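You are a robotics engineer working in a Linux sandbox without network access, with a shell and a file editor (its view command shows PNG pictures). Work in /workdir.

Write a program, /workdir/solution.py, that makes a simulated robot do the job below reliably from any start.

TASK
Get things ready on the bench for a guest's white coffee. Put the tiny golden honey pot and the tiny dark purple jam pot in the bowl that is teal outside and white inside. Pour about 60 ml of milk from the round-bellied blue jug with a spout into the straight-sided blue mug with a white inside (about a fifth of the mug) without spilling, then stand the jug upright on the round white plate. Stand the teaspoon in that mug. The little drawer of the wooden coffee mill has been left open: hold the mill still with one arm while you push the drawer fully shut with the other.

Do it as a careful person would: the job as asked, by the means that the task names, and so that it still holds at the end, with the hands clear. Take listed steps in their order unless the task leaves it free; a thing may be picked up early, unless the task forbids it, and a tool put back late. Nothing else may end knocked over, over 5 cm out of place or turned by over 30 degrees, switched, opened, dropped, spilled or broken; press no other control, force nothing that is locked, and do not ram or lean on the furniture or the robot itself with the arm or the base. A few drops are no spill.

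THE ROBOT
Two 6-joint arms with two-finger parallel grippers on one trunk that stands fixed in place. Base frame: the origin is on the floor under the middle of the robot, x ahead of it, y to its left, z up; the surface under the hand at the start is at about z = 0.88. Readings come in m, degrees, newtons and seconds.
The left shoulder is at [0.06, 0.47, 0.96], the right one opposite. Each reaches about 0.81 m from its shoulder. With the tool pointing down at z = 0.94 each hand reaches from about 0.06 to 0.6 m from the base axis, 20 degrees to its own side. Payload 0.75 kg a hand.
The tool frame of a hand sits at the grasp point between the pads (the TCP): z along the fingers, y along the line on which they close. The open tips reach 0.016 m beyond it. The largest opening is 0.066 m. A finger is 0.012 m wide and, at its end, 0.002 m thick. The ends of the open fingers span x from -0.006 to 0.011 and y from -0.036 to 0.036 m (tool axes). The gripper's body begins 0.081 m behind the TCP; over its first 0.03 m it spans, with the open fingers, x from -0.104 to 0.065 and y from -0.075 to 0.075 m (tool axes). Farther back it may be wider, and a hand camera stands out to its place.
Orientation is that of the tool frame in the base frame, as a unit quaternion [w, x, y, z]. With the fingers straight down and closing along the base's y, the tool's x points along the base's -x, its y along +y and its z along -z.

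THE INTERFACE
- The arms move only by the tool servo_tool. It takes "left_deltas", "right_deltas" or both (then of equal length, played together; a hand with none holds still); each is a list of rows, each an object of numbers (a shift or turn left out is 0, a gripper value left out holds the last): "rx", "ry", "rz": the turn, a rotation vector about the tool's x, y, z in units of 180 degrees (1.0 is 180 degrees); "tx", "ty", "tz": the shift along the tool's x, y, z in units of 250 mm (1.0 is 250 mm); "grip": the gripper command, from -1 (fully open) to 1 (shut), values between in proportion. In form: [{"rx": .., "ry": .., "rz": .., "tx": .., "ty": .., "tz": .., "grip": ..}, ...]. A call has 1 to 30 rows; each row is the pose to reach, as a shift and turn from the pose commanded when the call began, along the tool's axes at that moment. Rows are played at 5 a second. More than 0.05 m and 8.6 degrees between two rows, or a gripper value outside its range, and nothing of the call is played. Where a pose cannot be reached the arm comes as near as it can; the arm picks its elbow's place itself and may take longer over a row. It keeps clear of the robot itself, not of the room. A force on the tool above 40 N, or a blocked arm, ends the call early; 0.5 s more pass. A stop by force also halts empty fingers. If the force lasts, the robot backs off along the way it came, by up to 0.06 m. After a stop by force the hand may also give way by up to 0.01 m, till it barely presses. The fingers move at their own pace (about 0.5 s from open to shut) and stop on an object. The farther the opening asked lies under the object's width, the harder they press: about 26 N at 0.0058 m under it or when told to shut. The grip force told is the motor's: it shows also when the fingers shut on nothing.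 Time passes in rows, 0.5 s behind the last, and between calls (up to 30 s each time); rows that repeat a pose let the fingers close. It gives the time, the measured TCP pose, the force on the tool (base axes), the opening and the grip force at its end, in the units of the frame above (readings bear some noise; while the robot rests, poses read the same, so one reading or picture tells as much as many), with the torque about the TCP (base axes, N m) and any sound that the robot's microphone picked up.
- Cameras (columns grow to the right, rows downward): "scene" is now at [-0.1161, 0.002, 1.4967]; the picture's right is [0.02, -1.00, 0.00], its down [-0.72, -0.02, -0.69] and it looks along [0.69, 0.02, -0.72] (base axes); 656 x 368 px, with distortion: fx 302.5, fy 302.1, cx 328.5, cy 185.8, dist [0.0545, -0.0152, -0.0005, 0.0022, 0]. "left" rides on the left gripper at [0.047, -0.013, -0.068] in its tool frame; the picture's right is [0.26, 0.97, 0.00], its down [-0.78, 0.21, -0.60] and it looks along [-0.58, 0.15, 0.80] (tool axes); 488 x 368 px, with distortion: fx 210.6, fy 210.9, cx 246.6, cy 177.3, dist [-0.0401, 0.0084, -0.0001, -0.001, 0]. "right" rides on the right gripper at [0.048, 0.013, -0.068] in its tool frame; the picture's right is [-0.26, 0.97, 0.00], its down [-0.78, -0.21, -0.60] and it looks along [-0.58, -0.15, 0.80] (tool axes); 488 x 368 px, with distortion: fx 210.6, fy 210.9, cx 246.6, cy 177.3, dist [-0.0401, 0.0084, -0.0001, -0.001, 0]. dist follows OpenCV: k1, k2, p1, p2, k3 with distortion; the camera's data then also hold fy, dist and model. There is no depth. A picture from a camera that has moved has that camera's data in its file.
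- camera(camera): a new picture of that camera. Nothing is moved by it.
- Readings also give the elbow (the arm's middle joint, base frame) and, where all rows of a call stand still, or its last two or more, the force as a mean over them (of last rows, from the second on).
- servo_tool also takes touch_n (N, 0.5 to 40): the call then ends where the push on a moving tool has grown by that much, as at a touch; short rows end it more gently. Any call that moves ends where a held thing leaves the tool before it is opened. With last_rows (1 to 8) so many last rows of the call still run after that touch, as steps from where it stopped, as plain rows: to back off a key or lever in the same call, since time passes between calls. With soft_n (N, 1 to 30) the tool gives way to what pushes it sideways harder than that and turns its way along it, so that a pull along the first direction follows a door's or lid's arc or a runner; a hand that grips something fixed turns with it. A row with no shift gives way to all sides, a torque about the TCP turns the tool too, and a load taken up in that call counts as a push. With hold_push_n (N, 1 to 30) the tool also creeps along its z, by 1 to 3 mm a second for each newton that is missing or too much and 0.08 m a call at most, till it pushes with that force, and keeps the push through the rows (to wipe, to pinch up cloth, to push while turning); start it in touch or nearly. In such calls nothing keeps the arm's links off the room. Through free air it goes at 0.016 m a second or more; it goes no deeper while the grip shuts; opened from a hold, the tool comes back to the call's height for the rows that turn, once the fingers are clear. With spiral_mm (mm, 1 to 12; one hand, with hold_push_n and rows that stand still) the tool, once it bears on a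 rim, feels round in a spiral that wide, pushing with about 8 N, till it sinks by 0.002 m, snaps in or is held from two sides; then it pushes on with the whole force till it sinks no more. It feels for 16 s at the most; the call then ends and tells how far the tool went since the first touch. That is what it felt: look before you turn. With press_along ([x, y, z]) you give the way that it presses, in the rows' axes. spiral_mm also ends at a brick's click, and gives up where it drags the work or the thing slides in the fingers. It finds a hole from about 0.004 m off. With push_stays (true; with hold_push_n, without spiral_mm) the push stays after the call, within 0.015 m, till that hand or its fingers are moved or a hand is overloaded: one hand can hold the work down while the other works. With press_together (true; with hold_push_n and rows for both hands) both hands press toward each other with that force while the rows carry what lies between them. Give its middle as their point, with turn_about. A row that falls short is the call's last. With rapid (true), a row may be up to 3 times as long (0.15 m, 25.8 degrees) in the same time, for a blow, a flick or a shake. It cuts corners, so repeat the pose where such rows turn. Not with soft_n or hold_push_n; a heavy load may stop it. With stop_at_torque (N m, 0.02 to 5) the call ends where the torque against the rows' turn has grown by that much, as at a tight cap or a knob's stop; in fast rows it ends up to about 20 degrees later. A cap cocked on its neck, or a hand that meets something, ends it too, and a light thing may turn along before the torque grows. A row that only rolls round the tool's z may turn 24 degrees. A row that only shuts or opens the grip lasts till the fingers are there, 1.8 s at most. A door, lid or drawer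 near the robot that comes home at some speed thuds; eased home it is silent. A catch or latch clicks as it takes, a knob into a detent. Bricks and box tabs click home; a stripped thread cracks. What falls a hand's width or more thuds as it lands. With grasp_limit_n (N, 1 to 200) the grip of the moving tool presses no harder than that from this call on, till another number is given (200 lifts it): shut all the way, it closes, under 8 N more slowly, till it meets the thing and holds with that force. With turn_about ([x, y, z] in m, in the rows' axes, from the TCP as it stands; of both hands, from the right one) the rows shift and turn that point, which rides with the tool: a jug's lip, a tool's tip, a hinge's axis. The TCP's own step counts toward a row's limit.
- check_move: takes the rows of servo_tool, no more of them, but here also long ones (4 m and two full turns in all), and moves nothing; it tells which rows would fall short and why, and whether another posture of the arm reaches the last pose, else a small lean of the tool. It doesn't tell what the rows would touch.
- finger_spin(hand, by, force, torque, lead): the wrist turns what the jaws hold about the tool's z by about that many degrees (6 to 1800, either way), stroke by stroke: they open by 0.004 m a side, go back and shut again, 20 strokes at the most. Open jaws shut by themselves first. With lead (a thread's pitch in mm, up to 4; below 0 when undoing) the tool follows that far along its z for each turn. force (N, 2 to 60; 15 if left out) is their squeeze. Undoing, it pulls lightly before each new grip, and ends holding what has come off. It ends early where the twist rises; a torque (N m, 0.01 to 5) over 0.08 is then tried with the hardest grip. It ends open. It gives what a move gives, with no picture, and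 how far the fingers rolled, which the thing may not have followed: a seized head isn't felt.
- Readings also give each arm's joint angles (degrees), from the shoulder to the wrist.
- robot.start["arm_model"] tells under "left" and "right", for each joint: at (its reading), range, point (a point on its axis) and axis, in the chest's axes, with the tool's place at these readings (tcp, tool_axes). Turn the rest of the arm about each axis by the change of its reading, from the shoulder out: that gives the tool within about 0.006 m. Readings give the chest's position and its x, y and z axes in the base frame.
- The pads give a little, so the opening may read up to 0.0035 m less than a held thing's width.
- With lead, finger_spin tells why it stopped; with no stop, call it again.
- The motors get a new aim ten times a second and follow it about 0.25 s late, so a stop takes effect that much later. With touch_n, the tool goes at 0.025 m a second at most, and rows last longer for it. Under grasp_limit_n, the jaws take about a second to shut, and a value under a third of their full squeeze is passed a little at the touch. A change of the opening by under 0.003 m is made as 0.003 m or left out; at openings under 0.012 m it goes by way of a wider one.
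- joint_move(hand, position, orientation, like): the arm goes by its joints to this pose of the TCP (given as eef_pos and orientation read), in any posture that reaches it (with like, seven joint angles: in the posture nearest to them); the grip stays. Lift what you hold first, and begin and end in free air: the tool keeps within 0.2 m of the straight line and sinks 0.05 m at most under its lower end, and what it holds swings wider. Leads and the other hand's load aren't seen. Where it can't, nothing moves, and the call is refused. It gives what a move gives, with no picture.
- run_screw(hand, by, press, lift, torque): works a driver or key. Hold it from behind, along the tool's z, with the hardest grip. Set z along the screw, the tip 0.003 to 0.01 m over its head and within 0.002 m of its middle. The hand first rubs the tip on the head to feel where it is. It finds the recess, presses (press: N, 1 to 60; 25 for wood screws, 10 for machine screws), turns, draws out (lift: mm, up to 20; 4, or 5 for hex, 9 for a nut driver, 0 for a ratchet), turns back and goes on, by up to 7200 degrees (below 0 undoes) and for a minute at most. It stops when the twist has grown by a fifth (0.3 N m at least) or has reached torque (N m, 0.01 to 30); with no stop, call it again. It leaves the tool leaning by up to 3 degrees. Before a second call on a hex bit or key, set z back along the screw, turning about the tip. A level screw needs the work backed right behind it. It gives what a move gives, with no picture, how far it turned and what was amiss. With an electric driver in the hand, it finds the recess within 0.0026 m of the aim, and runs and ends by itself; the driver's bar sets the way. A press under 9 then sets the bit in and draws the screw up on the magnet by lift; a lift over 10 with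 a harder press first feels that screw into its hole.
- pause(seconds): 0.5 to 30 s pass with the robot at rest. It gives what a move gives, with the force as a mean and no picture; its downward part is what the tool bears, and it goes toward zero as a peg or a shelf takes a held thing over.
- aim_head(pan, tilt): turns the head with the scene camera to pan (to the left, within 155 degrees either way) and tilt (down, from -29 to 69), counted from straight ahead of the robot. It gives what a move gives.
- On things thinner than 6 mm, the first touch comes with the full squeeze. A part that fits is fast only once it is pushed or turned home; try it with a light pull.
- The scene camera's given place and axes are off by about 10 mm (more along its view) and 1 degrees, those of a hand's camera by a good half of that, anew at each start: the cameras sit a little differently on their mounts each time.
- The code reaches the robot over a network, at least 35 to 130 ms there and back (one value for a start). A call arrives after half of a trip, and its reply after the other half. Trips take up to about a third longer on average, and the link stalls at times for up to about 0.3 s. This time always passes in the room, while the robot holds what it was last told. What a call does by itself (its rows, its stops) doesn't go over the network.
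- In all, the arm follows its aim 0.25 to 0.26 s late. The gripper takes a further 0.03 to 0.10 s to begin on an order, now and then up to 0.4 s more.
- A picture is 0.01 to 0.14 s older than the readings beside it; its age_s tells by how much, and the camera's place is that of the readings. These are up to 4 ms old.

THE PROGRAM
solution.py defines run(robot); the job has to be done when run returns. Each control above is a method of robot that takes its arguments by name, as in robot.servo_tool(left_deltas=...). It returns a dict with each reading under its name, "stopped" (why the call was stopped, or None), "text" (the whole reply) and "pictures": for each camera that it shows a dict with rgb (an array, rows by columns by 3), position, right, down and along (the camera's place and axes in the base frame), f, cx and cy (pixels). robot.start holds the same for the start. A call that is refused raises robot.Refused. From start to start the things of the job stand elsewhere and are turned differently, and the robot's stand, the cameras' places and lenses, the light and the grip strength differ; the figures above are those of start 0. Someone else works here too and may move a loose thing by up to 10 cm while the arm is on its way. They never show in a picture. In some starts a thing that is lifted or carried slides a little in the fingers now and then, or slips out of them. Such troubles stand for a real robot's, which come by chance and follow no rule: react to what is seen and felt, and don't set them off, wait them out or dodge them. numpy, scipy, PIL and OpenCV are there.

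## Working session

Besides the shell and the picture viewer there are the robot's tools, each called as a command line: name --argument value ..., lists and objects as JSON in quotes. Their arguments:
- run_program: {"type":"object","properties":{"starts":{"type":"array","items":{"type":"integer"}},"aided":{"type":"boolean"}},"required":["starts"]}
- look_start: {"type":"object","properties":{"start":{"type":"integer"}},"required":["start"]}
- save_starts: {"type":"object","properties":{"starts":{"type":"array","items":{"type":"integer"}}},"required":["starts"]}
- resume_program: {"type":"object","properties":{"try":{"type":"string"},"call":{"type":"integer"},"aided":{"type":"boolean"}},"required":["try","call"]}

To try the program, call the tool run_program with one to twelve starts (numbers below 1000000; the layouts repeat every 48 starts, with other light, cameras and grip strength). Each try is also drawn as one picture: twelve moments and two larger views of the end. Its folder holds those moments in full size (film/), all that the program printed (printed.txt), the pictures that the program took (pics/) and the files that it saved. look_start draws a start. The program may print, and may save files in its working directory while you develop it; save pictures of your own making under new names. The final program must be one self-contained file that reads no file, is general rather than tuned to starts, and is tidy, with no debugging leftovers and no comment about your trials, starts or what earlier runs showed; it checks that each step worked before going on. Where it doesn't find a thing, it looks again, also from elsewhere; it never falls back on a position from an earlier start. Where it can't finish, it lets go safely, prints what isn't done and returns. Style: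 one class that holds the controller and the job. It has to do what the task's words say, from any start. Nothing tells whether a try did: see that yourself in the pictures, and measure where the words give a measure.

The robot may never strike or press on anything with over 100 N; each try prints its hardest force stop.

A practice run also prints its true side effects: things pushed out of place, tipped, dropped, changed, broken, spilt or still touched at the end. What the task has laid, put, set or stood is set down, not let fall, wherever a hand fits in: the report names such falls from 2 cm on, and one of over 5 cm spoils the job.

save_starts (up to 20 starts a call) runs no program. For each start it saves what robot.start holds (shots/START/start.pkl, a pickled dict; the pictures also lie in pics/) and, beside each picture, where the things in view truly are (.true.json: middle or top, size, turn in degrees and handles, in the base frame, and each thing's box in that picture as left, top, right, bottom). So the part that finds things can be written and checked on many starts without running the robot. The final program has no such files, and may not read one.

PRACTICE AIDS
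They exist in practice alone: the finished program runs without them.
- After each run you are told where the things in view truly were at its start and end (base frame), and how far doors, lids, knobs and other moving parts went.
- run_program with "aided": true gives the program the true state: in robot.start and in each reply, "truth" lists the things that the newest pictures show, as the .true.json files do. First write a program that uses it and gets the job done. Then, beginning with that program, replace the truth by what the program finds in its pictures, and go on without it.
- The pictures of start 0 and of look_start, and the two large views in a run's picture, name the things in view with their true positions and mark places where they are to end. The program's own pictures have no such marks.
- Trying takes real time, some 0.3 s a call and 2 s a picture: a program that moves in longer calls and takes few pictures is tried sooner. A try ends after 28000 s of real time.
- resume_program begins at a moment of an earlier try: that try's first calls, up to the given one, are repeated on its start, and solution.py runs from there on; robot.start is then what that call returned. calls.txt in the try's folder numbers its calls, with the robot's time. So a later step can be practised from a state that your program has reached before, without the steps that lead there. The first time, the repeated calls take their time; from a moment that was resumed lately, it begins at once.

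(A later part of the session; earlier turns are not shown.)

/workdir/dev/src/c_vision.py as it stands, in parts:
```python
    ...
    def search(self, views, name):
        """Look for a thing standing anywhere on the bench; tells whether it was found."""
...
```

```bash
cd /workdir/dev; cat src/f_job.py
```

```text
    # ------------------------------------------------------------------ the pots

    def lettering(self, view, name):
        """The share of dark marks where a pot's lid should be; the bare bowl has none."""
        lid = self.project(view, moved(self.pose(name), ring(0.017, 0.041)))
        inside = (self.paint([Record(pixels=lid)], view.size) >= 0) & ~self.screen(view)
        size = int(0.4 * np.ptp(lid, axis=0).max()) | 1
        marks = cv2.morphologyEx(2 * np.log(view.shade[..., 2]), cv2.MORPH_BLACKHAT, np.ones((size, size))) > 0.25
        self.debug("check", view, name, marks[inside].sum() / (inside.sum() + 1))
        return marks[inside].sum() / (inside.sum() + 1)

    def put_pot(self, name):
        """Stand a pot in the bowl, to one side of the middle and across from a pot that is there."""
        if self.things[name].holder == "bowl":
            return
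        self.glance(name, "bowl")
        heading, lean, roll = grid(np.arange(24) * 15 * DEG, np.array([0, 15, 30]) * DEG, (0, np.pi))
        grip = Record(grasps=fingertips(0, 0.017, heading, lean, roll), costs=0.004 * lean,
                      opening=OPEN, widths=(0.03, 0.047))
        sides, offset = np.arange(8) * 45 * DEG, 0.019
        for other in self.known():
            if self.things[other].holder == "bowl":
                x, y = self.own_pose(other)[:2, 3]
                sides, offset = np.arctan2(-y, -x) + np.zeros(1), np.clip(0.044 - np.hypot(x, y), 0.015, 0.028)
        side, spin = grid(sides, np.arange(12) * 30 * DEG)
        goals = turn("z", side) @ shift(offset, 0, BOWL_FLOOR) @ turn("z", spin)
        hand = self.move(name, grip, Record(holder="bowl", goals=goals, costs=0.0, above=0.08, opening=0.054))
        if self.lettering(self.look(hand), name) < 0.06:
            self.forget(name)
            raise RuntimeError(f"the {name} is not in the bowl")

    # ------------------------------------------------------------------ the milk

    def pouring(self, azimuth, skew, tilt):
        """The jug's pose with its lip over the mug: its foot swung up toward an azimuth, its spout turned by skew."""
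        tilts = np.array([36, 42, 50, 60, 80]) * DEG
        back, above = (np.interp(tilt, tilts, row) * MM for row in ((12, 9, 6, 5, 5), (53, 48, 39, 29, 23)))
        return (shift(*self.pose("mug")[:3, 3]) @ turn("z", azimuth) @ shift(back, 0, MUG_RIM + above)
                @ turn("y", -np.asarray(tilt)) @ turn("z", skew) @ shift(*-JUG_LIP))

    def pour_merits(self, grasps):
        """Ways to pour (azimuth, skew), and the merit of each grasp (rows) for each of them (columns)."""
        ways = grid(np.arange(36) * 10 * DEG, np.arange(-32, 33, 8) * DEG)
        stations = self.pouring(*ways[..., None], np.array([78, 36, 50, 64]) * DEG)
        gaps = self.load_gaps("right", "jug", grasps, stations, 0.006)
        merits = np.min([self.merit("right", stations[:, i] @ grasps[:, None], gaps + 0.003) for i in (0, 1)], 0)
        return ways.T, np.where(gaps > 0, merits - 0.012 * np.abs(ways[1]), -1)

    def check_unhooked(self):
        """Neither the jug nor the drawer can be moved while the drawer's handle runs through the jug's."""
        if {"jug", "mill"} <= set(self.known()) and self.things["jug"].holder is None:
            if self.distance(moved(self.pose("jug"), JUG_LOOP[None]), ["drawer"], clutter=False)[0] < 0.008:
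                raise RuntimeError("the handles of the jug and the drawer are hooked into each other")

    def take_jug(self):
        """Take the jug by its handle in the right hand; if need be, first turn it on the bench by its neck."""
        if self.held("right") == "jug" and self.width("right") < HANDLE_WIDTH:
            return
        self.check_unhooked()
        heading, lean, roll = grid(np.r_[-40:41:20, 140:221:20] * DEG, np.array([5, 20, 35, 45]) * DEG, (0, np.pi))
        neck = Record(grasps=fingertips(0, 0.08, heading, lean, roll) @ shift(z=0.004), opening=OPEN,
                      costs=0.002 * np.abs(np.sin(heading)) + 0.002 * lean, widths=(0.05, 0.064))
        lean = np.array([17, 22, 26]) * DEG
        grasps = fingertips(0.0395, 0.0552 - 0.008 * lean, np.pi, lean, np.pi)
        prospects = self.pour_merits(grasps)[1].max(1) - 0.02 * np.abs(lean - 22 * DEG)
        self.debug("note", "prospects", prospects.round(4))
        if prospects.max() < -0.5:
            raise RuntimeError("the mug is out of reach")
        handle = Record(grasps=grasps, opening=0.03, costs=prospects.max() - prospects, widths=(0.002, HANDLE_WIDTH))

        def merits(stands):
            elbows = np.nan_to_num(self.solve("right", shift(z=0.03) @ stands[:, None] @ grasps)[..., 2])
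            return self.grasp_merits("right", "jug", stands, handle) - 0.025 * ramp(elbows, 52 * DEG, 28 * DEG)

        for least in (0.002, -0.008):
            if self.things["jug"].holder not in HANDS and merits(self.pose("jug")[None]).max() > least:
                break
            self.rearrange("jug", neck, lambda stands: merits(stands).max(1))
            self.park("left")
        choices = merits(self.pose("jug")[None])[0]
        self.debug("note", "handle grasps", choices.round(4))
        if choices.max() < -0.5:
            raise RuntimeError("the jug's handle is out of reach")
        self.pick("right", "jug", grasps[choices.argmax()], handle)

    @staticmethod
    def plate_place():
        x, y, heading = grid((-0.015, 0, 0.015), (-0.015, 0, 0.015), np.arange(24) * 15 * DEG)
        return Record(holder="plate", goals=shift(x, y, PLATE_FLOOR) @ turn("z", heading),
                      costs=0.15 * np.hypot(x, y), above=0.05, opening=0.03)

    def check_jug(self):
        self.check_load("right")
        self.look("right")

    def bring_jug(self, way):
        """Carry the jug upright to the mug's side, and tip it only from there on."""
        rest = self.pouring(*way, REST_TILT)
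        goal, steps = self.tool_for("jug", rest), np.arange(-0.2, 0.21, 0.02)
        x, y, z = grid(rest[0, 3] + steps, rest[1, 3] + steps, BENCH + np.array([0.1, 0.13]))
        poses = self.tool_for("jug", shift(x, y, z) @ turn("z", heading_of(rest)))
        gaps = self.clearance("right", poses, self.width("right"), self.load("right"))
        strokes = np.nan_to_num(np.abs(self.solve("right", poses) - self.solve("right", goal)).max(1))
        costs = 0.1 * apart(poses, goal)[0] + 0.005 * strokes
        merits = np.where(gaps > 0, self.merit("right", poses, gaps / 2) - costs, -1)
        self.debug("note", "upright stand", round(merits.max(), 4), apart(poses, goal)[0][merits.argmax()].round(3), round(strokes[merits.argmax()] / DEG))
        if merits.max() > -0.5:
            self.travel("right", poses[merits.argmax()], 0.02)
            self.check_jug()
        self.travel("right", goal)
        self.check_jug()

    def watch_post(self, stations):
        """Merit and pose of the left hand that keeps off the jug's stations and sees past the first into the mug."""
        mug, later = self.pose("mug")[:3, 3], self.tool_for("jug", stations)
        heading, roll, pitch, distance = grid(np.arange(24) * 15 * DEG, np.arange(8) * 45 * DEG,
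                                              np.array([-25, -10, 5]) * DEG, (0.16, 0.2, 0.25, 0.3))
        eyes = (shift(*mug) @ shift(z=MUG_RIM) @ pointing(heading, 30 * DEG, roll) @ shift(z=-distance)
                @ turn("x", pitch))
        poses = eyes @ np.linalg.inv(self.mount["left"])
        gaps = self.clearance("left", poses, OPEN, later=later)
        free = gaps > 0.003
        if not free.any():
            return -1.0, None
        around = heading[free, None] + np.linspace(-50, 50, 7) * DEG
        marks = mug + np.stack(np.broadcast_arrays(np.cos(around), np.sin(around), 0.6), -1) * MUG_RADIUS
        rays = marks[..., None, :] + (eyes[free, None, :3, 3] - marks)[..., None, :] * np.linspace(0.3, 1, 9)[:, None]
        centres, radii = self.arm_balls("right", self.solve("right", later[0]), 0.006, self.load("right"))
        clear = (np.linalg.norm(rays[..., None, :] - centres, axis=-1) - radii).min((-1, -2)) > 0.004
        x, y, z = (np.linalg.inv(eyes[free]) @ stations[0] @ shift(z=0.06))[:, :3, 3].T
        jug_aside = ramp(np.hypot(0.5 * x, y + 0.35 * z) / z, 0.35, 0.7)
        merits = (self.merit("left", poses[free], gaps[free] / 2) - 0.04 * distance[free] - 0.006 * jug_aside
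                  - 0.03 * ramp(clear.mean(1), 0.9, 0))
        return merits.max(), poses[free][merits.argmax()]

    def plan_pour(self):
        """The way to pour with the jug as it is held, and the left hand's post for watching."""
        ways, merits = self.pour_merits(np.linalg.inv(self.own_pose("jug"))[None])
        plans = []
        for i in np.argsort(-merits[0])[:16]:
            if merits[0, i] > -0.5:
                merit, post = self.watch_post(self.pouring(*ways[i], np.array([36, 56, 76]) * DEG))
                plans.append((merits[0, i] + merit, ways[i], post))
        merit, way, post = max(plans, key=lambda plan: plan[0], default=(-1, None, None))
        if merit < -0.5:
            raise RuntimeError("there is no room to pour")
        self.debug("note", "pour plan", round(merit, 4), way / DEG, post[:3, 3].round(3))
        return way, post

    def mug_wall(self, view, heights, span):
        """The log colours of the mug's far inner wall, by height (rows) and way round, and where they are in sight."""
        mug = self.pose("mug")
        eye = moved(np.linalg.inv(mug), view.pose[None, :3, 3])[0]
        around = np.arctan2(-eye[1], -eye[0]) + np.arange(-span, span + DEG, 2.5 * DEG)
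        xs, ys = MUG_RADIUS * np.cos(around), MUG_RADIUS * np.sin(around)
        wall = np.stack(np.broadcast_arrays(xs, ys, heights[:, None]), -1)
        mouth = wall + (eye - wall) * (MUG_RIM - wall[..., 2:]) / (eye[2] - wall[..., 2:])
        pixels = self.project(view, moved(mug, wall.reshape(-1, 3))).reshape(wall.shape[:2] + (2,))
        clear = np.hypot(mouth[..., 0], mouth[..., 1]) < MUG_RADIUS - 0.001
        clear &= self.sample(np.float32(~self.misleading(view, "mug")), pixels) > 0.9
        return 2 * np.log(self.sample(view.shade, pixels) + 1e-3), clear

    def milk_in_mug(self, view, least, most):
        """Millilitres in the mug, between two bounds, by the line that the milk draws on the wall; None without one."""
        heights = np.arange(5, 45, 0.5) * MM
        colours, clear = self.mug_wall(view, heights, 60 * DEG)
        clear = clear[:-4] & clear[4:]
        steps = np.abs(cv2.blur((colours[:-4] - colours[4:]).mean(-1) * clear, (7, 1)))
        strength = (np.minimum(steps, 0.2) * clear).sum(1) / (clear.sum(1) + 8)
        volumes = (heights[2:-2] - MUG_FLOOR) * np.pi * MUG_RADIUS ** 2 * 1e6
        self.debug("milk", view, heights[strength.argmax() + 2], strength, clear)
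        strength[(volumes < least) | (volumes > most)] = 0
        return volumes[strength.argmax()] if strength.max() > 0.035 else None

    def tip_jug(self, way, tilt, pace):
        tilts = np.linspace(tilt_of(self.pose("jug")), tilt, 40)[1:]
        self.follow("right", self.tool_for("jug", self.pouring(*way, tilts)), pace)

    def pour_portion(self, way, tilt):
        """Tip the jug so far, let the milk run, tip it back and measure what the mug holds."""
        try:
            self.tip_jug(way, tilt, 0.4)
            self.check_load("right")
            self.now = self.robot.pause(seconds=2.5)
            self.check_jug()
            reached = tilt_of(self.pose("jug"))
        finally:
            self.tip_jug(way, min(REST_TILT, tilt_of(self.pose("jug"))), 0.6)
        self.now = self.robot.pause(seconds=1)
        before, degrees = self.poured.ml, max(reached - self.poured.tilt, 0) / DEG
        ml = self.milk_in_mug(self.look("left", "mug", 0.5, loads=False), before - 5, before + 7 * degrees + 20)
        if ml is None:
            ml = before + (4.5 * degrees + 0.15 * self.poured.last) * (before > 5)
        self.poured = Record(ml=max(ml, before), last=max(ml - before, 0), tilt=max(reached, self.poured.tilt))
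        self.debug("note", "portion", round(tilt / DEG, 1), round(reached / DEG, 1), round(ml))

    def pour_milk(self):
        """Pour in portions while the left hand's camera sees the milk rise.

        Each portion tips the jug farther by what is missing, less the tail that the last one left to run.
        """
        self.glance("jug", "mug")
        self.park("left")
        self.take_jug()
        way, post = self.plan_pour()
        self.bring_jug(way)
        self.travel("left", post)
        self.look("left", "mug", 8.0)
        self.settle("right", self.tool_for("jug", self.pouring(*way, REST_TILT)), 0.003)
        tilts = np.arange(50, 92) * DEG
        for _ in range(12):
            gaps = self.clearance("right", self.tool_for("jug", self.pouring(*way, tilts)), 0.006, self.load("right"))
            limit = tilts[np.cumsum(gaps < -0.004) == 0].max(initial=0)
            if self.poured.ml > MILK_ML - 5 or self.poured.tilt > limit - 1.5 * DEG:
                break
            step = np.clip((MILK_ML - self.poured.ml - 0.3 * self.poured.last) / 6.5, 0.3, 7.5) * DEG
            self.pour_portion(way, min(self.poured.tilt + step, limit))
            self.check_jug()
        self.park("left")
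        if self.poured.ml < MILK_ML - 10:
            raise RuntimeError(f"the mug holds only {self.poured.ml:.0f} ml")
        print(f"The mug holds about {self.poured.ml:.0f} ml of milk.")

    def put_jug(self):
        """Stand the jug on the plate."""
        if self.things["jug"].holder == "plate":
            return
        self.glance("jug", "plate")
        self.take_jug()
        self.set_down("jug", self.plate_place())
        self.loosen("jug", (4, 4, 0), 3)
        view = self.register(self.view("right"), ["plate", "jug"])
        self.debug("note", "jug on plate", (self.own_pose("jug")[:3, 3] / MM).round(), round(tilt_of(self.pose("jug")) / DEG))
        if "jug" in view.gone or tilt_of(self.pose("jug")) > 15 * DEG:
            self.forget("jug")
            raise RuntimeError("the jug does not stand on the plate")

    # ------------------------------------------------------------------ the spoon

    def streak_in_mug(self, view):
        """How much darker than the white wall beside it something narrow in the mug is."""
        colours, clear = self.mug_wall(view, np.arange(30, 84) * MM, 90 * DEG)
        marks = cv2.morphologyEx(np.where(clear, colours[..., 2], np.float32(-9)), cv2.MORPH_BLACKHAT, np.ones((1, 19)))
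        self.debug("check", view, "spoon", np.sort((marks * clear).max(1))[-4])
        return np.sort((marks * clear).max(1))[-4]

    @staticmethod
    def spoon_grip(alongs, leans, opening):
        """Pinches of the lying spoon's handle, at places along it (mm) and with leans toward its bowl (degrees)."""
        along, lean, roll = grid(np.array(alongs) * MM, np.array(leans) * DEG, (0, np.pi))
        return Record(grasps=fingertips(along, 0.0005 + 0.005 * np.abs(np.sin(lean)), 0.0, lean, roll),
                      costs=0.001 * roll + 0.1 * np.abs(along + 0.086), opening=opening, widths=(0.0006, 0.013))

    def free_spoon(self, grip, place):
        """Lay the spoon where there is room for one of the grasps that can take it to its place."""
        def merits(stands):
            options = []
            for hand in HANDS:
                prospects = self.place_merits(hand, "spoon", grip.grasps, place).max(1)
                best = np.argsort(-prospects)[:6]
                good = Record(grasps=grip.grasps[best], costs=-prospects[best], opening=grip.opening)
                options.append(self.grasp_merits(hand, "spoon", stands, good))
            return np.max(options, (0, 2))

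        self.rearrange("spoon", self.spoon_grip(range(-100, -29, 10), range(-45, 46, 15), 0.019), merits)

    def put_spoon(self):
        """Take the spoon near the end of its handle and stand it in the mug, bowl down, leaning away from the mill."""
        if self.things["spoon"].holder == "mug":
            return
        self.glance("spoon", "mug")
        grip = self.spoon_grip((-86, -76), (0, 15, 30, 40, 50), 0.026)
        side, lean, spin = grid(np.arange(12) * 30 * DEG, np.array([8, 15]) * DEG, np.arange(8) * 45 * DEG)
        goals = turn("z", side) @ shift(z=MUG_FLOOR + 0.003) @ turn("y", np.pi / 2 + lean) @ turn("x", spin)
        ends = (self.pose("mug") @ turn("z", side) @ shift(0.045, 0, 0.11))[:, :3, 3]
        room = self.distance(ends, {"mill"} & set(self.known()), clutter=False).clip(0, 0.25)
        place = Record(holder="mug", goals=goals @ shift(*-SPOON_TIP), costs=-0.01 * lean - 0.06 * room,
                       above=0.1, opening=0.03)
        if self.things["spoon"].holder is None and self.choose_grasp("spoon", grip, place)[0] < -0.5:
            self.free_spoon(grip, place)
        hand = self.move("spoon", grip, place)
        if self.streak_in_mug(self.look(hand)) < 0.25:
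            self.park(hand)
            if self.streak_in_mug(self.register(self.view("scene"))) < 0.17:
                self.forget("spoon")
                raise RuntimeError("the spoon is not in the mug")

    # ------------------------------------------------------------------ the mill

    @staticmethod
    def pushing(gap, along, heading, lean, roll, steeper):
        """Fingertips on the drawer's front while it is open by a gap; the wider it is open, the steeper they stand."""
        lean = lean - steeper * ramp(gap, 0, 0.08)
        return shift(y=-DRAWER_FRONT - gap) @ fingertips(along, 0.061, heading, lean, roll)

    def before_push(self, push):
        return shift(z=0.02) @ self.pushing(self.drawer_gap() + 0.02, *push)

    def drawer_pushes(self):
        """Ways for shut fingers to bear on the drawer's front and pass over its handle, and their costs."""
        pushes = grid((-0.029, 0, 0.029), np.r_[15:166:15] * DEG, np.r_[40:81:10] * DEG, np.arange(8) * 45 * DEG,
                      (0, 25 * DEG))
        along, heading, lean, roll, steeper = pushes
        balls = np.r_[FINGER_BALLS[1:], FINGER_BALLS[1:] * (1, -1, 1, 1)]
        poses = self.pose("mill") @ self.pushing(self.drawer_gap(), along, heading, lean, roll, 0)
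        gaps = (self.distance(moved(poses, balls[:, :3]), ["drawer"], clutter=False) - balls[:, 3]).min(1)
        costs = (0.1 * np.abs(along) - 0.008 * np.sin(heading) * np.sin(lean - steeper / 2)
                 + 0.014 * ramp(gaps, 0.008, 0))
        return pushes[:, gaps > 0], costs[gaps > 0]

    @staticmethod
    def mill_holds():
        """Pinches of the hopper's rim and of the lid's corners: the grasps, where to check their room, and costs."""
        side, slant, heading, lean, roll = grid(np.arange(24) * 15 * DEG, np.array([5, 17, 29]) * DEG,
                                                (np.pi / 2, -np.pi / 2), np.r_[0:61:15] * DEG, (0, np.pi))
        rims = (turn("z", side) @ shift(HOPPER_RADIUS, 0, HOPPER_RIM) @ turn("y", slant)
                @ fingertips(0, -0.003, heading, lean, roll) @ shift(z=0.01 / np.cos(lean)))
        costs = 0.01 * np.abs(slant - 17 * DEG) + 0.002 * lean
        side, heading, lean, roll = grid(np.r_[45:360:90] * DEG, np.r_[-45:46:15] * DEG, np.r_[60:91:10] * DEG,
                                         (np.pi / 2, -np.pi / 2))
        corners = turn("z", side) @ fingertips(MILL_CORNER, MILL_LID, np.pi + heading, lean, roll)
        return (np.r_[rims, corners], np.r_[rims, corners @ shift(z=-0.016)],
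                np.r_[costs, 0.012 + 0.003 * np.abs(heading) - 0.004 * lean])

    def plan_mill(self, opening):
        """Which hand holds the mill and how, and which pushes the drawer and how."""
        holds, checks, hold_costs = self.mill_holds()
        pushes, push_costs = self.drawer_pushes()
        mill, plans = self.pose("mill"), []
        stations = mill @ ([self.pushing(gap, *pushes) for gap in np.linspace(0.009, self.drawer_gap() + 0.01, 4)]
                           + [self.before_push(pushes)])
        for holder, pusher in (HANDS, HANDS[::-1]):
            home = mill @ self.pushing(-0.008, *pushes)
            reached = np.flatnonzero(~np.isnan(self.solve(pusher, home)[:, 0]))
            gaps = self.clearance(pusher, stations[:, reached], 0.0, near=("drawer",)).min(0)
            merits = np.where(gaps > 0, self.merit(pusher, home[reached], gaps) - push_costs[reached], -1)
            hold_gaps = self.grasp_gaps(holder, mill @ checks, opening, ())
            free = np.flatnonzero(hold_gaps > 0)
            for i in np.argsort(-merits)[:40:3]:
                if merits[i] > -0.5 and len(free):
                    poses = mill @ holds[free]
                    gaps = self.clearance(holder, poses, opening, near=("mill",), later=stations[:, reached[i]])
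                    gaps = np.minimum(gaps, 2 * hold_gaps[free])
                    totals = np.where(gaps > 0, merits[i] + self.merit(holder, poses, gaps) - hold_costs[free], -1)
                    plans.append((totals.max(), holder, holds[free[totals.argmax()]], pusher, pushes[:, reached[i]]))
        plan = max(plans, key=lambda plan: plan[0], default=(-1,))
        if plan[0] < -0.5:
            raise RuntimeError("there is no room for both hands at the mill")
        self.debug("note", "mill plan", round(plan[0], 4), plan[1], plan[2][:3, 2:].T.round(3).tolist(), plan[4][0], (plan[4][1:] / DEG).round())
        return plan[1:]

    def track_mill(self, hand, doubt=2):
        """The mill's pose by a new view, if it may have shifted by so many millimetres and degrees."""
        self.loosen("mill", (doubt, doubt, 0), (0, 0, doubt))
        self.look(hand)
        return self.pose("mill")

    def push_home(self, holder, pusher, push):
        """Ease the drawer in, step by step, till it holds the fingers back or the mill begins to give way."""
        self.opening[pusher] = 0.0
        gap = self.drawer_gap() + 0.008
        self.travel(pusher, self.pose("mill") @ self.before_push(push), 0.004)
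        self.reach(pusher, self.track_mill(pusher) @ self.pushing(gap, *push), 0.002)
        self.settle(pusher, self.track_mill(pusher) @ self.pushing(gap, *push), 0.002)
        first = mill = self.track_mill(holder)
        for goal in np.array([45, 28, 19, 12, 6, 2, -1, -3.5, -6, -8.5, -11]) * MM:
            if goal < gap:
                self.follow(pusher, mill @ self.pushing(np.linspace(gap, goal, 8)[1:], *push),
                            0.15 if goal > 0.02 else 0.05, free=goal > 0.015)
                gap = goal
                self.set_drawer(max(gap, 0))
                front = self.track_mill(holder) @ shift(y=-DRAWER_FRONT)
                mill = self.pose("mill") if goal > 0.01 else mill
                given = (np.linalg.inv(mill) @ front)[1, 3] + DRAWER_FRONT
                held_back = -(np.linalg.inv(mill) @ self.tool(pusher) @ shift(*TIP))[1, 3] - DRAWER_FRONT - goal
                self.debug("note", "pushed", round(goal, 4), "given", round(given, 4), "held", round(held_back, 4), "z", round((self.tool(pusher) @ shift(*TIP))[2, 3] - BENCH, 4))
                if apart(first, self.pose("mill"))[0] > 0.012 or goal < 0 and (given > 0.0018 or held_back > 0.007):
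                    break
        self.set_drawer(0)
        self.slide(pusher, shift(z=0.007) @ mill @ self.pushing(gap + 0.005, *push), 0.1, free=False)
        self.slide(pusher, shift(z=0.014) @ mill @ self.pushing(max(gap, 0) + 0.018, *push), 0.3, free=False)

    def shut_drawer(self):
        """Hold the mill by its hopper or its lid and push the drawer home with the other hand's fingertips."""
        self.survey("mill")
        self.check_unhooked()
        pinch = Record(opening=0.034, widths=(0.0005, 0.02))
        holder, hold, pusher, push = self.plan_mill(pinch.opening)
        self.clasp(holder, "mill", hold, pinch)
        self.track_mill(holder, 4)
        self.push_home(holder, pusher, push)
        self.debug("shot", pusher, "mill")
        self.grip(holder, pinch.opening)
        self.withdraw(holder)
        self.survey("mill")
        self.debug("note", "drawer gap", round(self.drawer_gap(), 4))
        if self.drawer_gap() > 0.01:
            raise RuntimeError("the drawer is still open")

    # ------------------------------------------------------------------ the whole job

    def put_down_jug(self, hand):
        """Land a jug that has slid on the edge of its foot, as it hangs if there is room, and roll it upright."""
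        own = self.own_pose("jug")
        tilts = np.linspace(min(tilt_of(self.pose("jug")), 45 * DEG), max(110 * DEG - tilt_of(own), 0), 13)
        rolls = shift(*JUG_TOE) @ turn("y", -tilts) @ shift(*-JUG_TOE)
        self.park(HANDS[hand == "left"])
        place = self.bench_place("jug", min(self.width(hand) + 0.024, OPEN))
        stands, costs, first = place.goals, 0.004 * apart(place.goals, self.pose("jug"))[1], -1
        for step in range(12, -1, -3):
            place.goals, place.costs = stands @ rolls[step], 0.0
            merits = self.place_merits(hand, "jug", np.linalg.inv(own)[None], place)[0]
            free = merits > -0.5
            if not free.any():
                break
            stands, costs, first = stands[free], costs[free] - merits[free] / 4, step
        place.goals, place.costs = stands @ rolls[first], costs
        stand = self.lower("jug", place) @ np.linalg.inv(rolls[first])
        self.follow(hand, self.tool_for("jug", shift(z=-0.002) @ stand @ rolls[first:]), 0.2, free=False)
        self.release("jug", place)
        self.stand("jug", stand[:2, 3], heading_of(stand), 6)

    def recover(self):
        """After a mishap: forget what has slipped out, put down what has slid, and draw empty hands back."""
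        for hand in HANDS:
            name = self.held(hand)
            if name and self.width(hand) < self.holds[hand].least:
                self.forget(name)
            elif name and self.holds[hand].slid:
                self.put_down_jug(hand)
            if not self.held(hand) and self.clearance(hand, self.tool(hand)[None], self.width(hand))[0] < 0.015:
                self.grip(hand, max(self.opening[hand], min(self.width(hand) + 0.02, OPEN)))
                self.withdraw(hand)

    def put_aside(self):
        """Stand whatever the hands hold on the bench."""
        for hand in filter(self.held, HANDS):
            self.set_down(self.held(hand), self.bench_place(self.held(hand), min(self.width(hand) + 0.024, OPEN)))

    def attempt(self, action, tries):
        """Do a step, with new tries after mishaps; tells whether it got done.

        When the same mishap keeps coming back, the last try starts with empty hands.
        """
        troubles, repeats = [], 0
        while len(troubles) < tries and repeats < 4:
            try:
                if troubles:
                    self.recover()
                if repeats == 3:
                    self.put_aside()
                action()
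                return True
            except (RuntimeError, ValueError, self.robot.Refused) as trouble:
                troubles.append(str(trouble))
                repeats, self.troubled = troubles.count(troubles[-1]), True
                self.debug("note", "TROUBLE", trouble)
                if repeats == 1:
                    print(f"At {self.now['time']:.0f} s: {trouble}.")
        return False

    def begin(self):
        for hand in HANDS:
            self.view(hand, self.robot.start["pictures"][hand])
        for hand in HANDS:
            self.place_joints(hand, self.solve(hand, self.lookout(hand)))

    def finish(self):
        for hand in sorted(HANDS, key=lambda hand: self.tool(hand)[0, 3]):
            self.park(hand)

    def run(self):
        steps = {"put the honey pot in the bowl": lambda: self.put_pot("honey"),
                 "put the jam pot in the bowl": lambda: self.put_pot("jam"),
                 "pour the milk": self.pour_milk,
                 "stand the jug on the plate": self.put_jug,
                 "stand the teaspoon in the mug": self.put_spoon,
                 "shut the mill's drawer": self.shut_drawer}
        self.attempt(self.begin, 2)
        undone = []
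        for description, step in steps.items():
            self.debug("note", "STEP", description)
            if not self.attempt(step, 7):
                undone.append(description)
                self.attempt(self.recover, 1)
                self.attempt(self.put_aside, 3)
        self.attempt(self.finish, 3)
        print("Not done: " + "; ".join(undone) + "." if undone else "All done.")


def run(robot):
    CoffeeJob(robot).run()
```

```bash
cd /workdir; ls runs | tail -8; grep -n "STEP\|TROUBLE" runs/055_start278/log.txt | tail -30; cat dev/mkres.py; cat dev/build.py; cat dev/dbg.py | head -120
```

```text
054_start282
054_start283
054_start284
054_start285
055_start278
055_start286
055_start287
055_start288
5: t=4.2 STEP put the honey pot in the bowl
56: t=33.1 STEP put the jam pot in the bowl
93: t=59.0 STEP pour the milk
98: t=62.8 TROUBLE the handles of the jug and the drawer are hooked into each other
110: t=62.8 TROUBLE the handles of the jug and the drawer are hooked into each other
122: t=62.8 TROUBLE the handles of the jug and the drawer are hooked into each other
134: t=62.8 TROUBLE the handles of the jug and the drawer are hooked into each other
135: t=62.8 STEP stand the jug on the plate
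147: t=62.8 TROUBLE the handles of the jug and the drawer are hooked into each other
159: t=62.8 TROUBLE the handles of the jug and the drawer are hooked into each other
171: t=62.8 TROUBLE the handles of the jug and the drawer are hooked into each other
183: t=62.8 TROUBLE the handles of the jug and the drawer are hooked into each other
184: t=62.8 STEP stand the teaspoon in the mug
212: t=89.2 TROUBLE the right arm was stopped in row 1 (right hand): the force on the tool passed its limit at 40 N (the readings are from after the stop)
247: t=116.9 TROUBLE the right arm was stopped in row 1 (right hand): the force on the tool passed its limit at 48 N (the readings are from after the stop)
282: t=144.0 TROUBLE the right arm was stopped in row 1 (right hand): the force on the tool passed its limit at 48 N (the readings are from after the stop)
315: t=169.3 TROUBLE the right arm was stopped in row 1 (right hand): the force on the tool passed its limit at 42 N (the readings are from after the stop)
346: t=193.4 TROUBLE the right arm was stopped in row 1 (right hand): the force on the tool passed its limit at 49 N (the readings are from after the stop)
379: t=218.6 TROUBLE the right arm was stopped in row 1 (right hand): the force on the tool passed its limit at 44 N (the readings are from after the stop)
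415: t=246.0 TROUBLE the right arm was stopped in row 1 (right hand): the force on the tool passed its limit at 41 N (the readings are from after the stop)
418: t=249.0 STEP shut the mill's drawer
433: t=255.0 TROUBLE the handles of the jug and the drawer are hooked into each other
445: t=255.0 TROUBLE the handles of the jug and the drawer are hooked into each other
457: t=255.0 TROUBLE the handles of the jug and the drawer are hooked into each other
469: t=255.0 TROUBLE the handles of the jug and the drawer are hooked into each other
# mkres.py run snap-index experiment.py : builds solution.py = sol + embedded snapshot + experiment
import sys,pickle,base64,subprocess,zlib
S=pickle.load(open(f'/workdir/runs/{sys.argv[1]}/snap.pkl','rb')); k=int(sys.argv[2])
s=[x for x in S if x['i']==k][0]; s=dict(s); s['mount']={x['camera']:x['given'] for x in S if x['camera']!='scene'}
print('call',s['n'],'time',s['now']['time'])
pre='''
import base64,zlib
def restored(robot):
    s=pickle.loads(zlib.decompress(base64.b64decode(%r)))
    LOG[0]=open("log.txt","w"); J=CoffeeJob(Spy(robot)); J.now=s["now"]; J.state=s["state"]; J.covariance=np.float64(s["covariance"]); J.bench_colour=s["bench"]; J.gain=s.get("gain",dict(scene=1,left=1,right=1)); J.mount=s["mount"]; J.uncalibrated=set()
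    for n,(p,h) in s["things"].items(): J.things[n].pose,J.things[n].holder=p,h; J.things[n].taken_from=None
    for h in HANDS:
        q=J.joints(h); J.opening[h]=0 if J.held(h) else J.width(h); J.holds[h]=Record(least=.001,width=J.width(h),grasp=J.held(h) and np.linalg.inv(J.own_pose(J.held(h))),slid=False)
    J.bench_front=min(J.pose(n)[0,3] for n in J.known())
    return J
def recommand(J,h,rising):
    J.rising[h]=np.array(rising,bool); q=J.joints(h); J.place_joints(h,q-J.lag(h,q,J.rising[h]))
''' % base64.b64encode(zlib.compress(pickle.dumps(s)))
open('/tmp/x.py','w').write(pre+open(sys.argv[3]).read()); subprocess.run(['python3','/workdir/dev/build.py','/tmp/x.py'])
import sys,glob,re
# build.py [experiment.py|final] -> solution.py ; always writes dev/sol.py (importable, with debug)
src=''.join(open(f).read() for f in sorted(glob.glob('/workdir/dev/src/*.py')))
dbg=open('/workdir/dev/dbg.py').read()
open('/workdir/dev/sol.py','w').write(src+dbg)
if len(sys.argv)>1:
    if sys.argv[1]=='final': out=''.join(l for l in src.splitlines(True) if not l.strip().startswith('self.debug('))
    else: out=src+dbg+(open(sys.argv[1]).read() if sys.argv[1]!='debug' else '')
    open('/workdir/solution.py','w').write(out); compile(out,'solution.py','exec')


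import time, pickle
np.set_printoptions(suppress=True, linewidth=200)
VERBOSE = {"register", "note", "places", "settle", "clutter", "milk", "shot", "check"}
REC = []
LOG = [None]
def say(*a):
    if LOG[0] is None: print(*a)
    else: print(*a, file=LOG[0], flush=True)
SAVE = [True, 0]
def _overlay(self, view):
    im = cv2.resize(np.ascontiguousarray(view.lens["rgb"][:, :, ::-1]), None, fx=2, fy=2, interpolation=cv2.INTER_CUBIC)
    hulls = self.scenery(view, self.known())
    if view.camera in HANDS: hulls += self.finger_hulls(view, 1) + self.finger_hulls(view, -1)
    idx, pts, px, n = self.outline(view, hulls, self.screen(view, False))
    for i, p in zip(idx, px):
        im[int(p[1] * 2 + .5):int(p[1] * 2 + 2), int(p[0] * 2 + .5):int(p[0] * 2 + 2)] = (0, 255, 0) if hulls[i].name in view.seen or hulls[i].name == "fingers" else (0, 0, 255)
    return im
def _debug(self, kind, *a):
    if kind not in VERBOSE: return
    if kind == "register":
        view = a[0]; SAVE[1] += 1
        say(f"  [{SAVE[1]}] t={self.now['time']} cpu={time.process_time():.0f} {view.camera}", " ".join(f"{k}:{v:.2f}" for k, v in view.seen.items()), "GONE" if view.gone else "", *view.gone)
        if SAVE[0]: cv2.imwrite(f"ov_{SAVE[1]:03d}_{view.camera}.jpg", _overlay(self, view))
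    elif kind == "note": say(f" t={self.now['time']}", *a)
    elif kind == "milk":
        view, level, strength, clear = a
        say(f"  MILK [{SAVE[1]}] level {level/MM:.1f} ml {(level-MUG_FLOOR)*np.pi*MUG_RADIUS**2*1e6:.0f} strength {strength.max():.3f} lowest {6+clear.any(1).argmax()/2} clear {clear[34].mean():.2f} tilt {np.arccos(self.pose('jug')[2,2])/DEG:.1f}")
        REC.append(("milk", view.lens, view.pose, {n: self.pose(n) for n in self.known()}, self.misleading(view, "mug"))); pickle.dump(REC, open("rec.pkl", "wb"))
    elif kind == "shot":
        view = self.view(a[0]); view.seen = {}; SAVE[1] += 1; cv2.imwrite(f"ov_{SAVE[1]:03d}_shot_{a[1]}.jpg", _overlay(self, view))
        REC.append((a[1], view.lens, view.pose, {n: self.pose(n) for n in self.known()}, self.screen(view))); pickle.dump(REC, open("rec.pkl", "wb"))
    elif kind == "check":
        say(f"  CHECK [{SAVE[1]}] {a[1]} {a[2]:.3f}"); view = a[0]
        REC.append((a[1], view.lens, view.pose, {n: self.pose(n) for n in self.known()}, self.screen(view))); pickle.dump(REC, open("rec.pkl", "wb"))
    elif kind == "places": say("  places", *[f"{n}={(self.pose(n)[:2,3]*1e3).round()}/{heading_of(self.pose(n))/DEG:.0f}" for n in self.known()])
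    elif kind == "clutter":
        if SAVE[0]: cv2.imwrite("clutter.png", np.uint8(np.clip(self.clutter.gap * 3000, 0, 255))[::-1, ::-1])
    else: say("   ", kind, *[x.camera if isinstance(x, Record) else x for x in a])
CoffeeJob.debug = _debug

import copy
SNAP = []
_register = CoffeeJob.register
def _snap(self, view, names=None):
    if SAVE[0] and LOG[0] is not None:
        SNAP.append(dict(i=SAVE[1] + 1, n=getattr(self.robot, "n", 0), names=names, state=self.state.copy(), covariance=np.float32(self.covariance), camera=view.camera,
            given=view.given, lens={k: v for k, v in view.lens.items() if k != "rgb"}, bench=dict(self.bench_colour), gain=dict(self.gain),
            things={n: (t.pose, t.holder) for n, t in self.things.items()}, now={k: v for k, v in self.now.items() if k not in ("pictures", "text", "truth", "arm_model")}))
    return _register(self, view, names)
CoffeeJob.register = _snap

class Spy:
    def __init__(s, robot): s.rb = robot; s.start = robot.start; s.Refused = robot.Refused; s.n = 0; s.watch = None; s.rec = []
    def __getattr__(s, name):
        def call(**k):
            r = getattr(s.rb, name)(**k); s.n += 1; s.rec.append((name, k, r if name != "camera" else dict(r, pictures={c: {a: b for a, b in p.items() if a != "rgb"} for c, p in r["pictures"].items()})))
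            if name != "camera":
                h = k.get("hand") or ("left" if "left_deltas" in k else "right")
                odd = [l for l in r["text"].splitlines() if not l.startswith(("time", "left_", "right_", "chest", "head pan")) and "joints allow" not in l and "truth" not in l]
                say(f"      #{s.n} {name[:5]} {h[0]} n={len(k.get(h + '_deltas', []))} t={r['time']} p={r[h + '_eef_pos']} w={r[h + '_width']} g={r[h + '_gripper_force']} F={r[h + '_ft_force']} q={np.delete(r[h + '_joint angles'], 2).round().astype(int).tolist()}", r["stopped"] or "", *odd)
            if name != "camera" and "truth" in s.start and s.watch:
                T = s.rb.camera(camera="scene").get("truth", [])
                say("        TRUE", *[f"{t['name'][-6:]} {t.get('centre')} y{t.get('yaw')} t{t.get('tilt')}" if "now" not in t else f"{t['name'][-6:]} {t['now']}" for t in T if s.watch in t["name"]])
            return r
        return call

def run(robot):
    LOG[0] = open("log.txt", "w")
    try: CoffeeJob(Spy(robot)).run()
    finally: pickle.dump(SNAP, open("snap.pkl", "wb"))
```

```bash
cd /workdir; sed -n 184,250p runs/055_start278/log.txt | cut -c1-260
```

```text
 t=62.8 STEP stand the teaspoon in the mug
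  [102] t=62.8 cpu=19 scene bowl:0.78 jug:0.91 mill:0.80 mug:0.87 plate:1.00 spoon:0.73 
  [103] t=62.8 cpu=19 scene  
  [104] t=62.8 cpu=19 left bowl:0.51 drawer:0.81 jug:0.76 mill:0.79 mug:0.68 plate:1.00 
  [105] t=62.8 cpu=19 right bowl:0.71 drawer:0.92 jug:0.93 mill:0.82 mug:0.93 plate:1.00 spoon:0.87 
  [106] t=62.8 cpu=19 scene  
  [107] t=62.8 cpu=19 left bowl:0.52 drawer:0.81 jug:0.77 mill:0.78 mug:0.68 plate:1.00 
  [108] t=62.8 cpu=19 right bowl:0.69 drawer:0.92 jug:0.92 mill:0.82 mug:0.92 plate:1.00 spoon:0.89 
  [109] t=62.8 cpu=20 scene mill:0.80 
  [110] t=62.8 cpu=20 left drawer:0.81 mill:0.79 
  [111] t=62.8 cpu=20 right drawer:0.92 mill:0.82 
  places plate=[ 419. -352.]/0 bowl=[461. 451.]/0 mug=[ 477. -130.]/180 jug=[354.  72.]/-18 mill=[549.  60.]/-91 drawer=[494.  61.]/-91 honey=[475. 437.]/45 jam=[445. 467.]/-105 spoon=[ 366. -195.]/-90
 t=62.8 choose spoon right 0.0345 [ 0.26  0.   -0.97] [-0.97  0.   -0.26]
      #80 servo r n=23 t=81.7 p=[0.3695, -0.0816, 0.9485] w=0.026 g=0.1 F=[-13.1, -19.7, -4.7] q=[55, 38, 56, -10, 97, 146] 
    settle right [ 0.8  0.1 -1.8] [[0.0, 0.1, 0.0, 0.2, -0.3, 0.1], [-0.1, 0.0, 0.1, 0.0, 0.0, 0.0]]
  [112] t=81.7 cpu=21 right plate:0.60 spoon:0.75 
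      #82 servo r n=2 t=82.8 p=[0.3857, -0.0597, 0.9408] w=0.026 g=0.1 F=[-15.9, -22.9, -4.5] q=[56, 46, 43, -12, 101, 143] 
    settle right [-1.5 -0.6 -1.1] [[0.0, -0.0, 0.0, 0.2, -0.4, 0.1], [-0.1, 0.0, 0.6, 0.2, 0.0, 0.1]]
      #83 servo r n=2 t=83.8 p=[0.3877, -0.066, 0.9137] w=0.026 g=0.0 F=[16.2, 25.7, 0.0] q=[56, 44, 50, -12, 95, 143] 
    settle right [-0.   1.2 -0.7] [[0.0, -0.0, -0.3, 0.2, -0.4, 0.0], [0.0, 0.3, 0.6, 0.0, 0.1, 0.1]]
  [113] t=83.8 cpu=21 right plate:0.49 spoon:0.62 
      #85 servo r n=1 t=84.8 p=[0.3926, -0.062, 0.9136] w=0.026 g=0.1 F=[-15.8, -21.6, -4.3] q=[55, 46, 48, -12, 96, 143] 
    settle right [-0.1  0.8  0. ] [[0.0, -0.2, -0.3, 0.1, -0.8, 0.0], [0.1, 0.3, 0.9, 0.0, 0.1, -0.0]]
      #86 servo r n=2 t=85.8 p=[0.3928, -0.0678, 0.8967] w=0.026 g=0.0 F=[13.0, 22.5, 5.8] q=[55, 44, 54, -12, 90, 143] 
      #87 servo r n=1 t=86.5 p=[0.3925, -0.0683, 0.8965] w=0.0251 g=0.1 F=[-5.7, -3.0, 10.2] q=[55, 44, 54, -12, 90, 143] 
      #88 servo r n=1 t=87.3 p=[0.3935, -0.0679, 0.8962] w=0.0264 g=1.8 F=[-13.5, -12.6, 15.2] q=[55, 45, 53, -12, 91, 143] 
      #89 servo r n=1 t=88.4 p=[0.3931, -0.0677, 0.8966] w=0.0264 g=0.9 F=[-5.2, -5.7, -0.6] q=[55, 45, 54, -12, 91, 143] stopped in row 1 (right hand): the force on the tool passed its limit at 40 N (the readings are from after the stop); the commanded pose i
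      #90 joint r n=0 t=89.2 p=[0.3932, -0.0676, 0.8965] w=0.026 g=0.7 F=[11.6, 18.6, 15.3] q=[55, 44, 54, -12, 90, 143]  stops so far: 1, the hardest at 40 N
 t=89.2 TROUBLE the right arm was stopped in row 1 (right hand): the force on the tool passed its limit at 40 N (the readings are from after the stop)
      #91 servo r n=1 t=90.2 p=[0.3958, -0.069, 0.8973] w=0.0456 g=0.1 F=[-9.9, -13.1, 1.4] q=[55, 45, 53, -13, 90, 143]  stops so far: 1, the hardest at 40 N
      #92 servo r n=6 t=92.0 p=[0.394, -0.0526, 0.9407] w=0.0462 g=0.1 F=[-15.6, -24.5, -4.8] q=[56, 52, 31, -14, 108, 142]  stops so far: 1, the hardest at 40 N
      #93 servo r n=22 t=97.0 p=[0.2808, -0.3529, 1.158] w=0.0462 g=0.1 F=[3.3, 3.0, -7.4] q=[20, -27, 99, 10, 94, -37]  stops so far: 1, the hardest at 40 N
    settle right [ 4.5 -1.1 -6.2] [[0.0, -2.0, -0.2, -0.2, 0.0, 0.2], [0.2, 0.1, -0.3, 0.6, -0.3, 0.1]]
      #94 servo r n=1 t=98.0 p=[0.2807, -0.3531, 1.1593] w=0.066 g=0.1 F=[3.0, 3.5, -4.2] q=[20, -27, 99, 10, 94, -38]  stops so far: 1, the hardest at 40 N
  [114] t=98.0 cpu=21 scene bowl:0.75 jug:0.91 mill:0.80 mug:0.87 plate:1.00 GONE spoon
  [115] t=98.0 cpu=21 scene  
  [116] t=98.0 cpu=21 left bowl:0.50 drawer:0.87 jug:0.74 mill:0.78 mug:0.72 plate:1.00 
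  [117] t=98.0 cpu=22 right bowl:0.75 drawer:0.86 jug:0.83 mill:0.83 mug:0.94 plate:1.00 
  [118] t=98.0 cpu=23 scene spoon:0.62 
  [119] t=98.0 cpu=23 left bowl:0.50 drawer:0.87 jug:0.75 mill:0.78 mug:0.71 plate:1.00 
  [120] t=98.0 cpu=23 right bowl:0.75 drawer:0.86 jug:0.83 mill:0.81 mug:0.93 plate:1.00 spoon:0.65 
  [121] t=98.0 cpu=24 scene mill:0.80 
  [122] t=98.0 cpu=24 left drawer:0.60 mill:0.78 
  [123] t=98.0 cpu=24 right drawer:0.93 mill:0.81 
  places plate=[ 419. -354.]/0 bowl=[461. 450.]/0 mug=[ 477. -131.]/180 jug=[354.  71.]/-17 mill=[549.  59.]/-91 drawer=[489.  60.]/-91 honey=[474. 436.]/45 jam=[444. 466.]/-105 spoon=[ 401. -143.]/-86
 t=98.0 choose spoon right 0.0347 [ 0.  0. -1.] [-1.  0. -0.]
      #98 servo r n=22 t=106.6 p=[0.3864, -0.0456, 0.9269] w=0.026 g=0.1 F=[-13.6, -19.1, -3.4] q=[53, 40, 55, -2, 85, 139]  stops so far: 1, the hardest at 40 N
      #99 servo r n=2 t=107.6 p=[0.3894, -0.0462, 0.9528] w=0.026 g=0.1 F=[6.0, 7.4, -4.8] q=[53, 38, 54, -3, 86, 140]  stops so far: 1, the hardest at 40 N
    settle right [ 0.2 -0.5  3.2] [[0.3, -0.5, -0.2, 0.1, -0.1, 0.3], [0.2, -0.1, -0.1, -0.0, -0.3, 0.1]]
  [124] t=107.6 cpu=25 right plate:0.63 spoon:0.77 
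      #101 servo r n=1 t=108.5 p=[0.392, -0.0577, 0.9503] w=0.026 g=0.1 F=[16.3, 21.8, 1.8] q=[52, 36, 57, -2, 86, 139]  stops so far: 1, the hardest at 40 N
      #102 servo r n=1 t=109.4 p=[0.3914, -0.0579, 0.9519] w=0.026 g=0.0 F=[4.0, 3.7, -6.1] q=[52, 36, 57, -3, 85, 139]  stops so far: 1, the hardest at 40 N
    settle right [ 0.3 -2.  -0.8] [[0.2, -0.5, 0.1, 0.2, -0.1, 0.3], [-0.1, 0.1, -0.1, -0.2, 0.1, -0.0]]
      #103 servo r n=3 t=110.5 p=[0.3913, -0.0561, 0.9093] w=0.026 g=0.0 F=[1.3, 1.8, 5.2] q=[52, 38, 62, -3, 79, 139]  stops so far: 1, the hardest at 40 N
      #104 servo r n=1 t=111.3 p=[0.3904, -0.0562, 0.911] w=0.026 g=0.0 F=[15.3, 19.3, 0.2] q=[52, 37, 63, -3, 78, 139]  stops so far: 1, the hardest at 40 N
      #105 servo r n=1 t=112.3 p=[0.39, -0.0561, 0.9169] w=0.026 g=0.0 F=[1.2, 1.9, -8.4] q=[52, 36, 63, -3, 78, 139]  stops so far: 1, the hardest at 40 N
      #106 servo r n=1 t=113.1 p=[0.3909, -0.0553, 0.9182] w=0.026 g=0.0 F=[-4.5, -4.7, 3.1] q=[52, 37, 62, -3, 79, 139]  stops so far: 1, the hardest at 40 N
    settle right [0.3 1.2 4.8] [[0.2, 0.1, -0.4, 0.3, 0.5, 0.1], [-0.1, -0.2, -0.7, -0.2, 0.2, -0.3]]
  [125] t=113.1 cpu=25 right plate:0.52 spoon:0.77 
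      #108 servo r n=2 t=114.3 p=[0.3925, -0.0566, 0.8959] w=0.027 g=2.7 F=[2.9, 6.3, 24.2] q=[52, 37, 66, -2, 75, 139]  stops so far: 1, the hardest at 40 N
      #109 servo r n=1 t=115.1 p=[0.3928, -0.0565, 0.8958] w=0.0273 g=4.9 F=[2.8, 3.6, 36.5] q=[52, 37, 66, -2, 74, 139]  stops so far: 1, the hardest at 40 N
      #110 servo r n=1 t=116.1 p=[0.392, -0.0568, 0.8962] w=0.0267 g=2.3 F=[-1.9, -1.1, 2.1] q=[52, 37, 66, -2, 74, 139] stopped in row 1 (right hand): the force on the tool passed its limit at 48 N (the readings are from after the stop); the commanded pose is
      #111 joint r n=0 t=116.9 p=[0.3922, -0.0566, 0.8961] w=0.0267 g=1.7 F=[5.3, 6.6, 16.1] q=[52, 37, 66, -2, 74, 139]  stops so far: 2, the hardest at 48 N
 t=116.9 TROUBLE the right arm was stopped in row 1 (right hand): the force on the tool passed its limit at 48 N (the readings are from after the stop)
      #112 servo r n=1 t=117.9 p=[0.3981, -0.0567, 0.897] w=0.0459 g=0.1 F=[11.4, 12.2, 12.6] q=[52, 37, 67, -3, 72, 140]  stops so far: 2, the hardest at 48 N
      #113 servo r n=7 t=119.9 p=[0.3967, -0.059, 0.9634] w=0.0465 g=0.0 F=[0.4, 0.5, -7.0] q=[52, 34, 58, -3, 84, 141]  stops so far: 2, the hardest at 48 N
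      #114 servo r n=22 t=124.9 p=[0.2769, -0.3517, 1.1571] w=0.0465 g=0.0 F=[8.2, 4.9, 6.9] q=[21, -28, 100, 9, 94, -37]  stops so far: 2, the hardest at 48 N
```

```bash
cd /workdir; python3 - <<'E'
# distribution of F_z at the moves that precede a settle, and at the last move before each grip
import glob,re,numpy as np
rows=[]
for f in sorted(glob.glob('runs/05[0-35]*/log.txt')):
    L=open(f).read().splitlines(); last=None; prev=None
    for l in L:
        m=re.search(r'#\d+ servo (\w) n=(\d+).*p=\[(.*?)\] w=(\S+) g=(\S+) F=\[(.*?)\]',l)
        if m: prev=last; last=(m[1],float(m[3].split(',')[2]),float(m[6].split(',')[2]))
        m=re.search(r'gripped (\w+)',l)
        if m and prev: rows.append((m[1],f[5:-8],prev[2],last[2]))
for n in ('honey','jam','jug','spoon','mill'):
    a=np.array([r[2:] for r in rows if r[0]==n]); print(n,len(a),np.percentile(a[:,0],[0,10,50,90,97,100]).round(1),np.percentile(a[:,1],[0,10,50,90,97,100]).round(1))
print([r for r in rows if r[0]=='spoon' and r[2]>18])
E
```

```text
honey 40 [-9.3 -7.3  5.4  7.   7.4  7.9] [-2.5 -0.9  5.8 11.8 12.8 14.2]
jam 40 [-8.3 -6.3  5.   6.4  7.   7.3] [-1.3 -0.2  3.8  9.3 13.1 13.9]
jug 72 [-8.8 -5.2  2.2  6.5  7.1  7.6] [-6.4 -0.7  0.6  9.1 11.2 13.5]
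spoon 38 [-6.2 -2.5  1.8 10.2 15.  16.7] [-0.7 -0.4  0.8  9.1 10.9 16.8]
mill 38 [-10.1  -8.1   2.3   8.    9.3  10.2] [-3.6 -1.1  0.6  8.2 10.8 11.5]
[]
```

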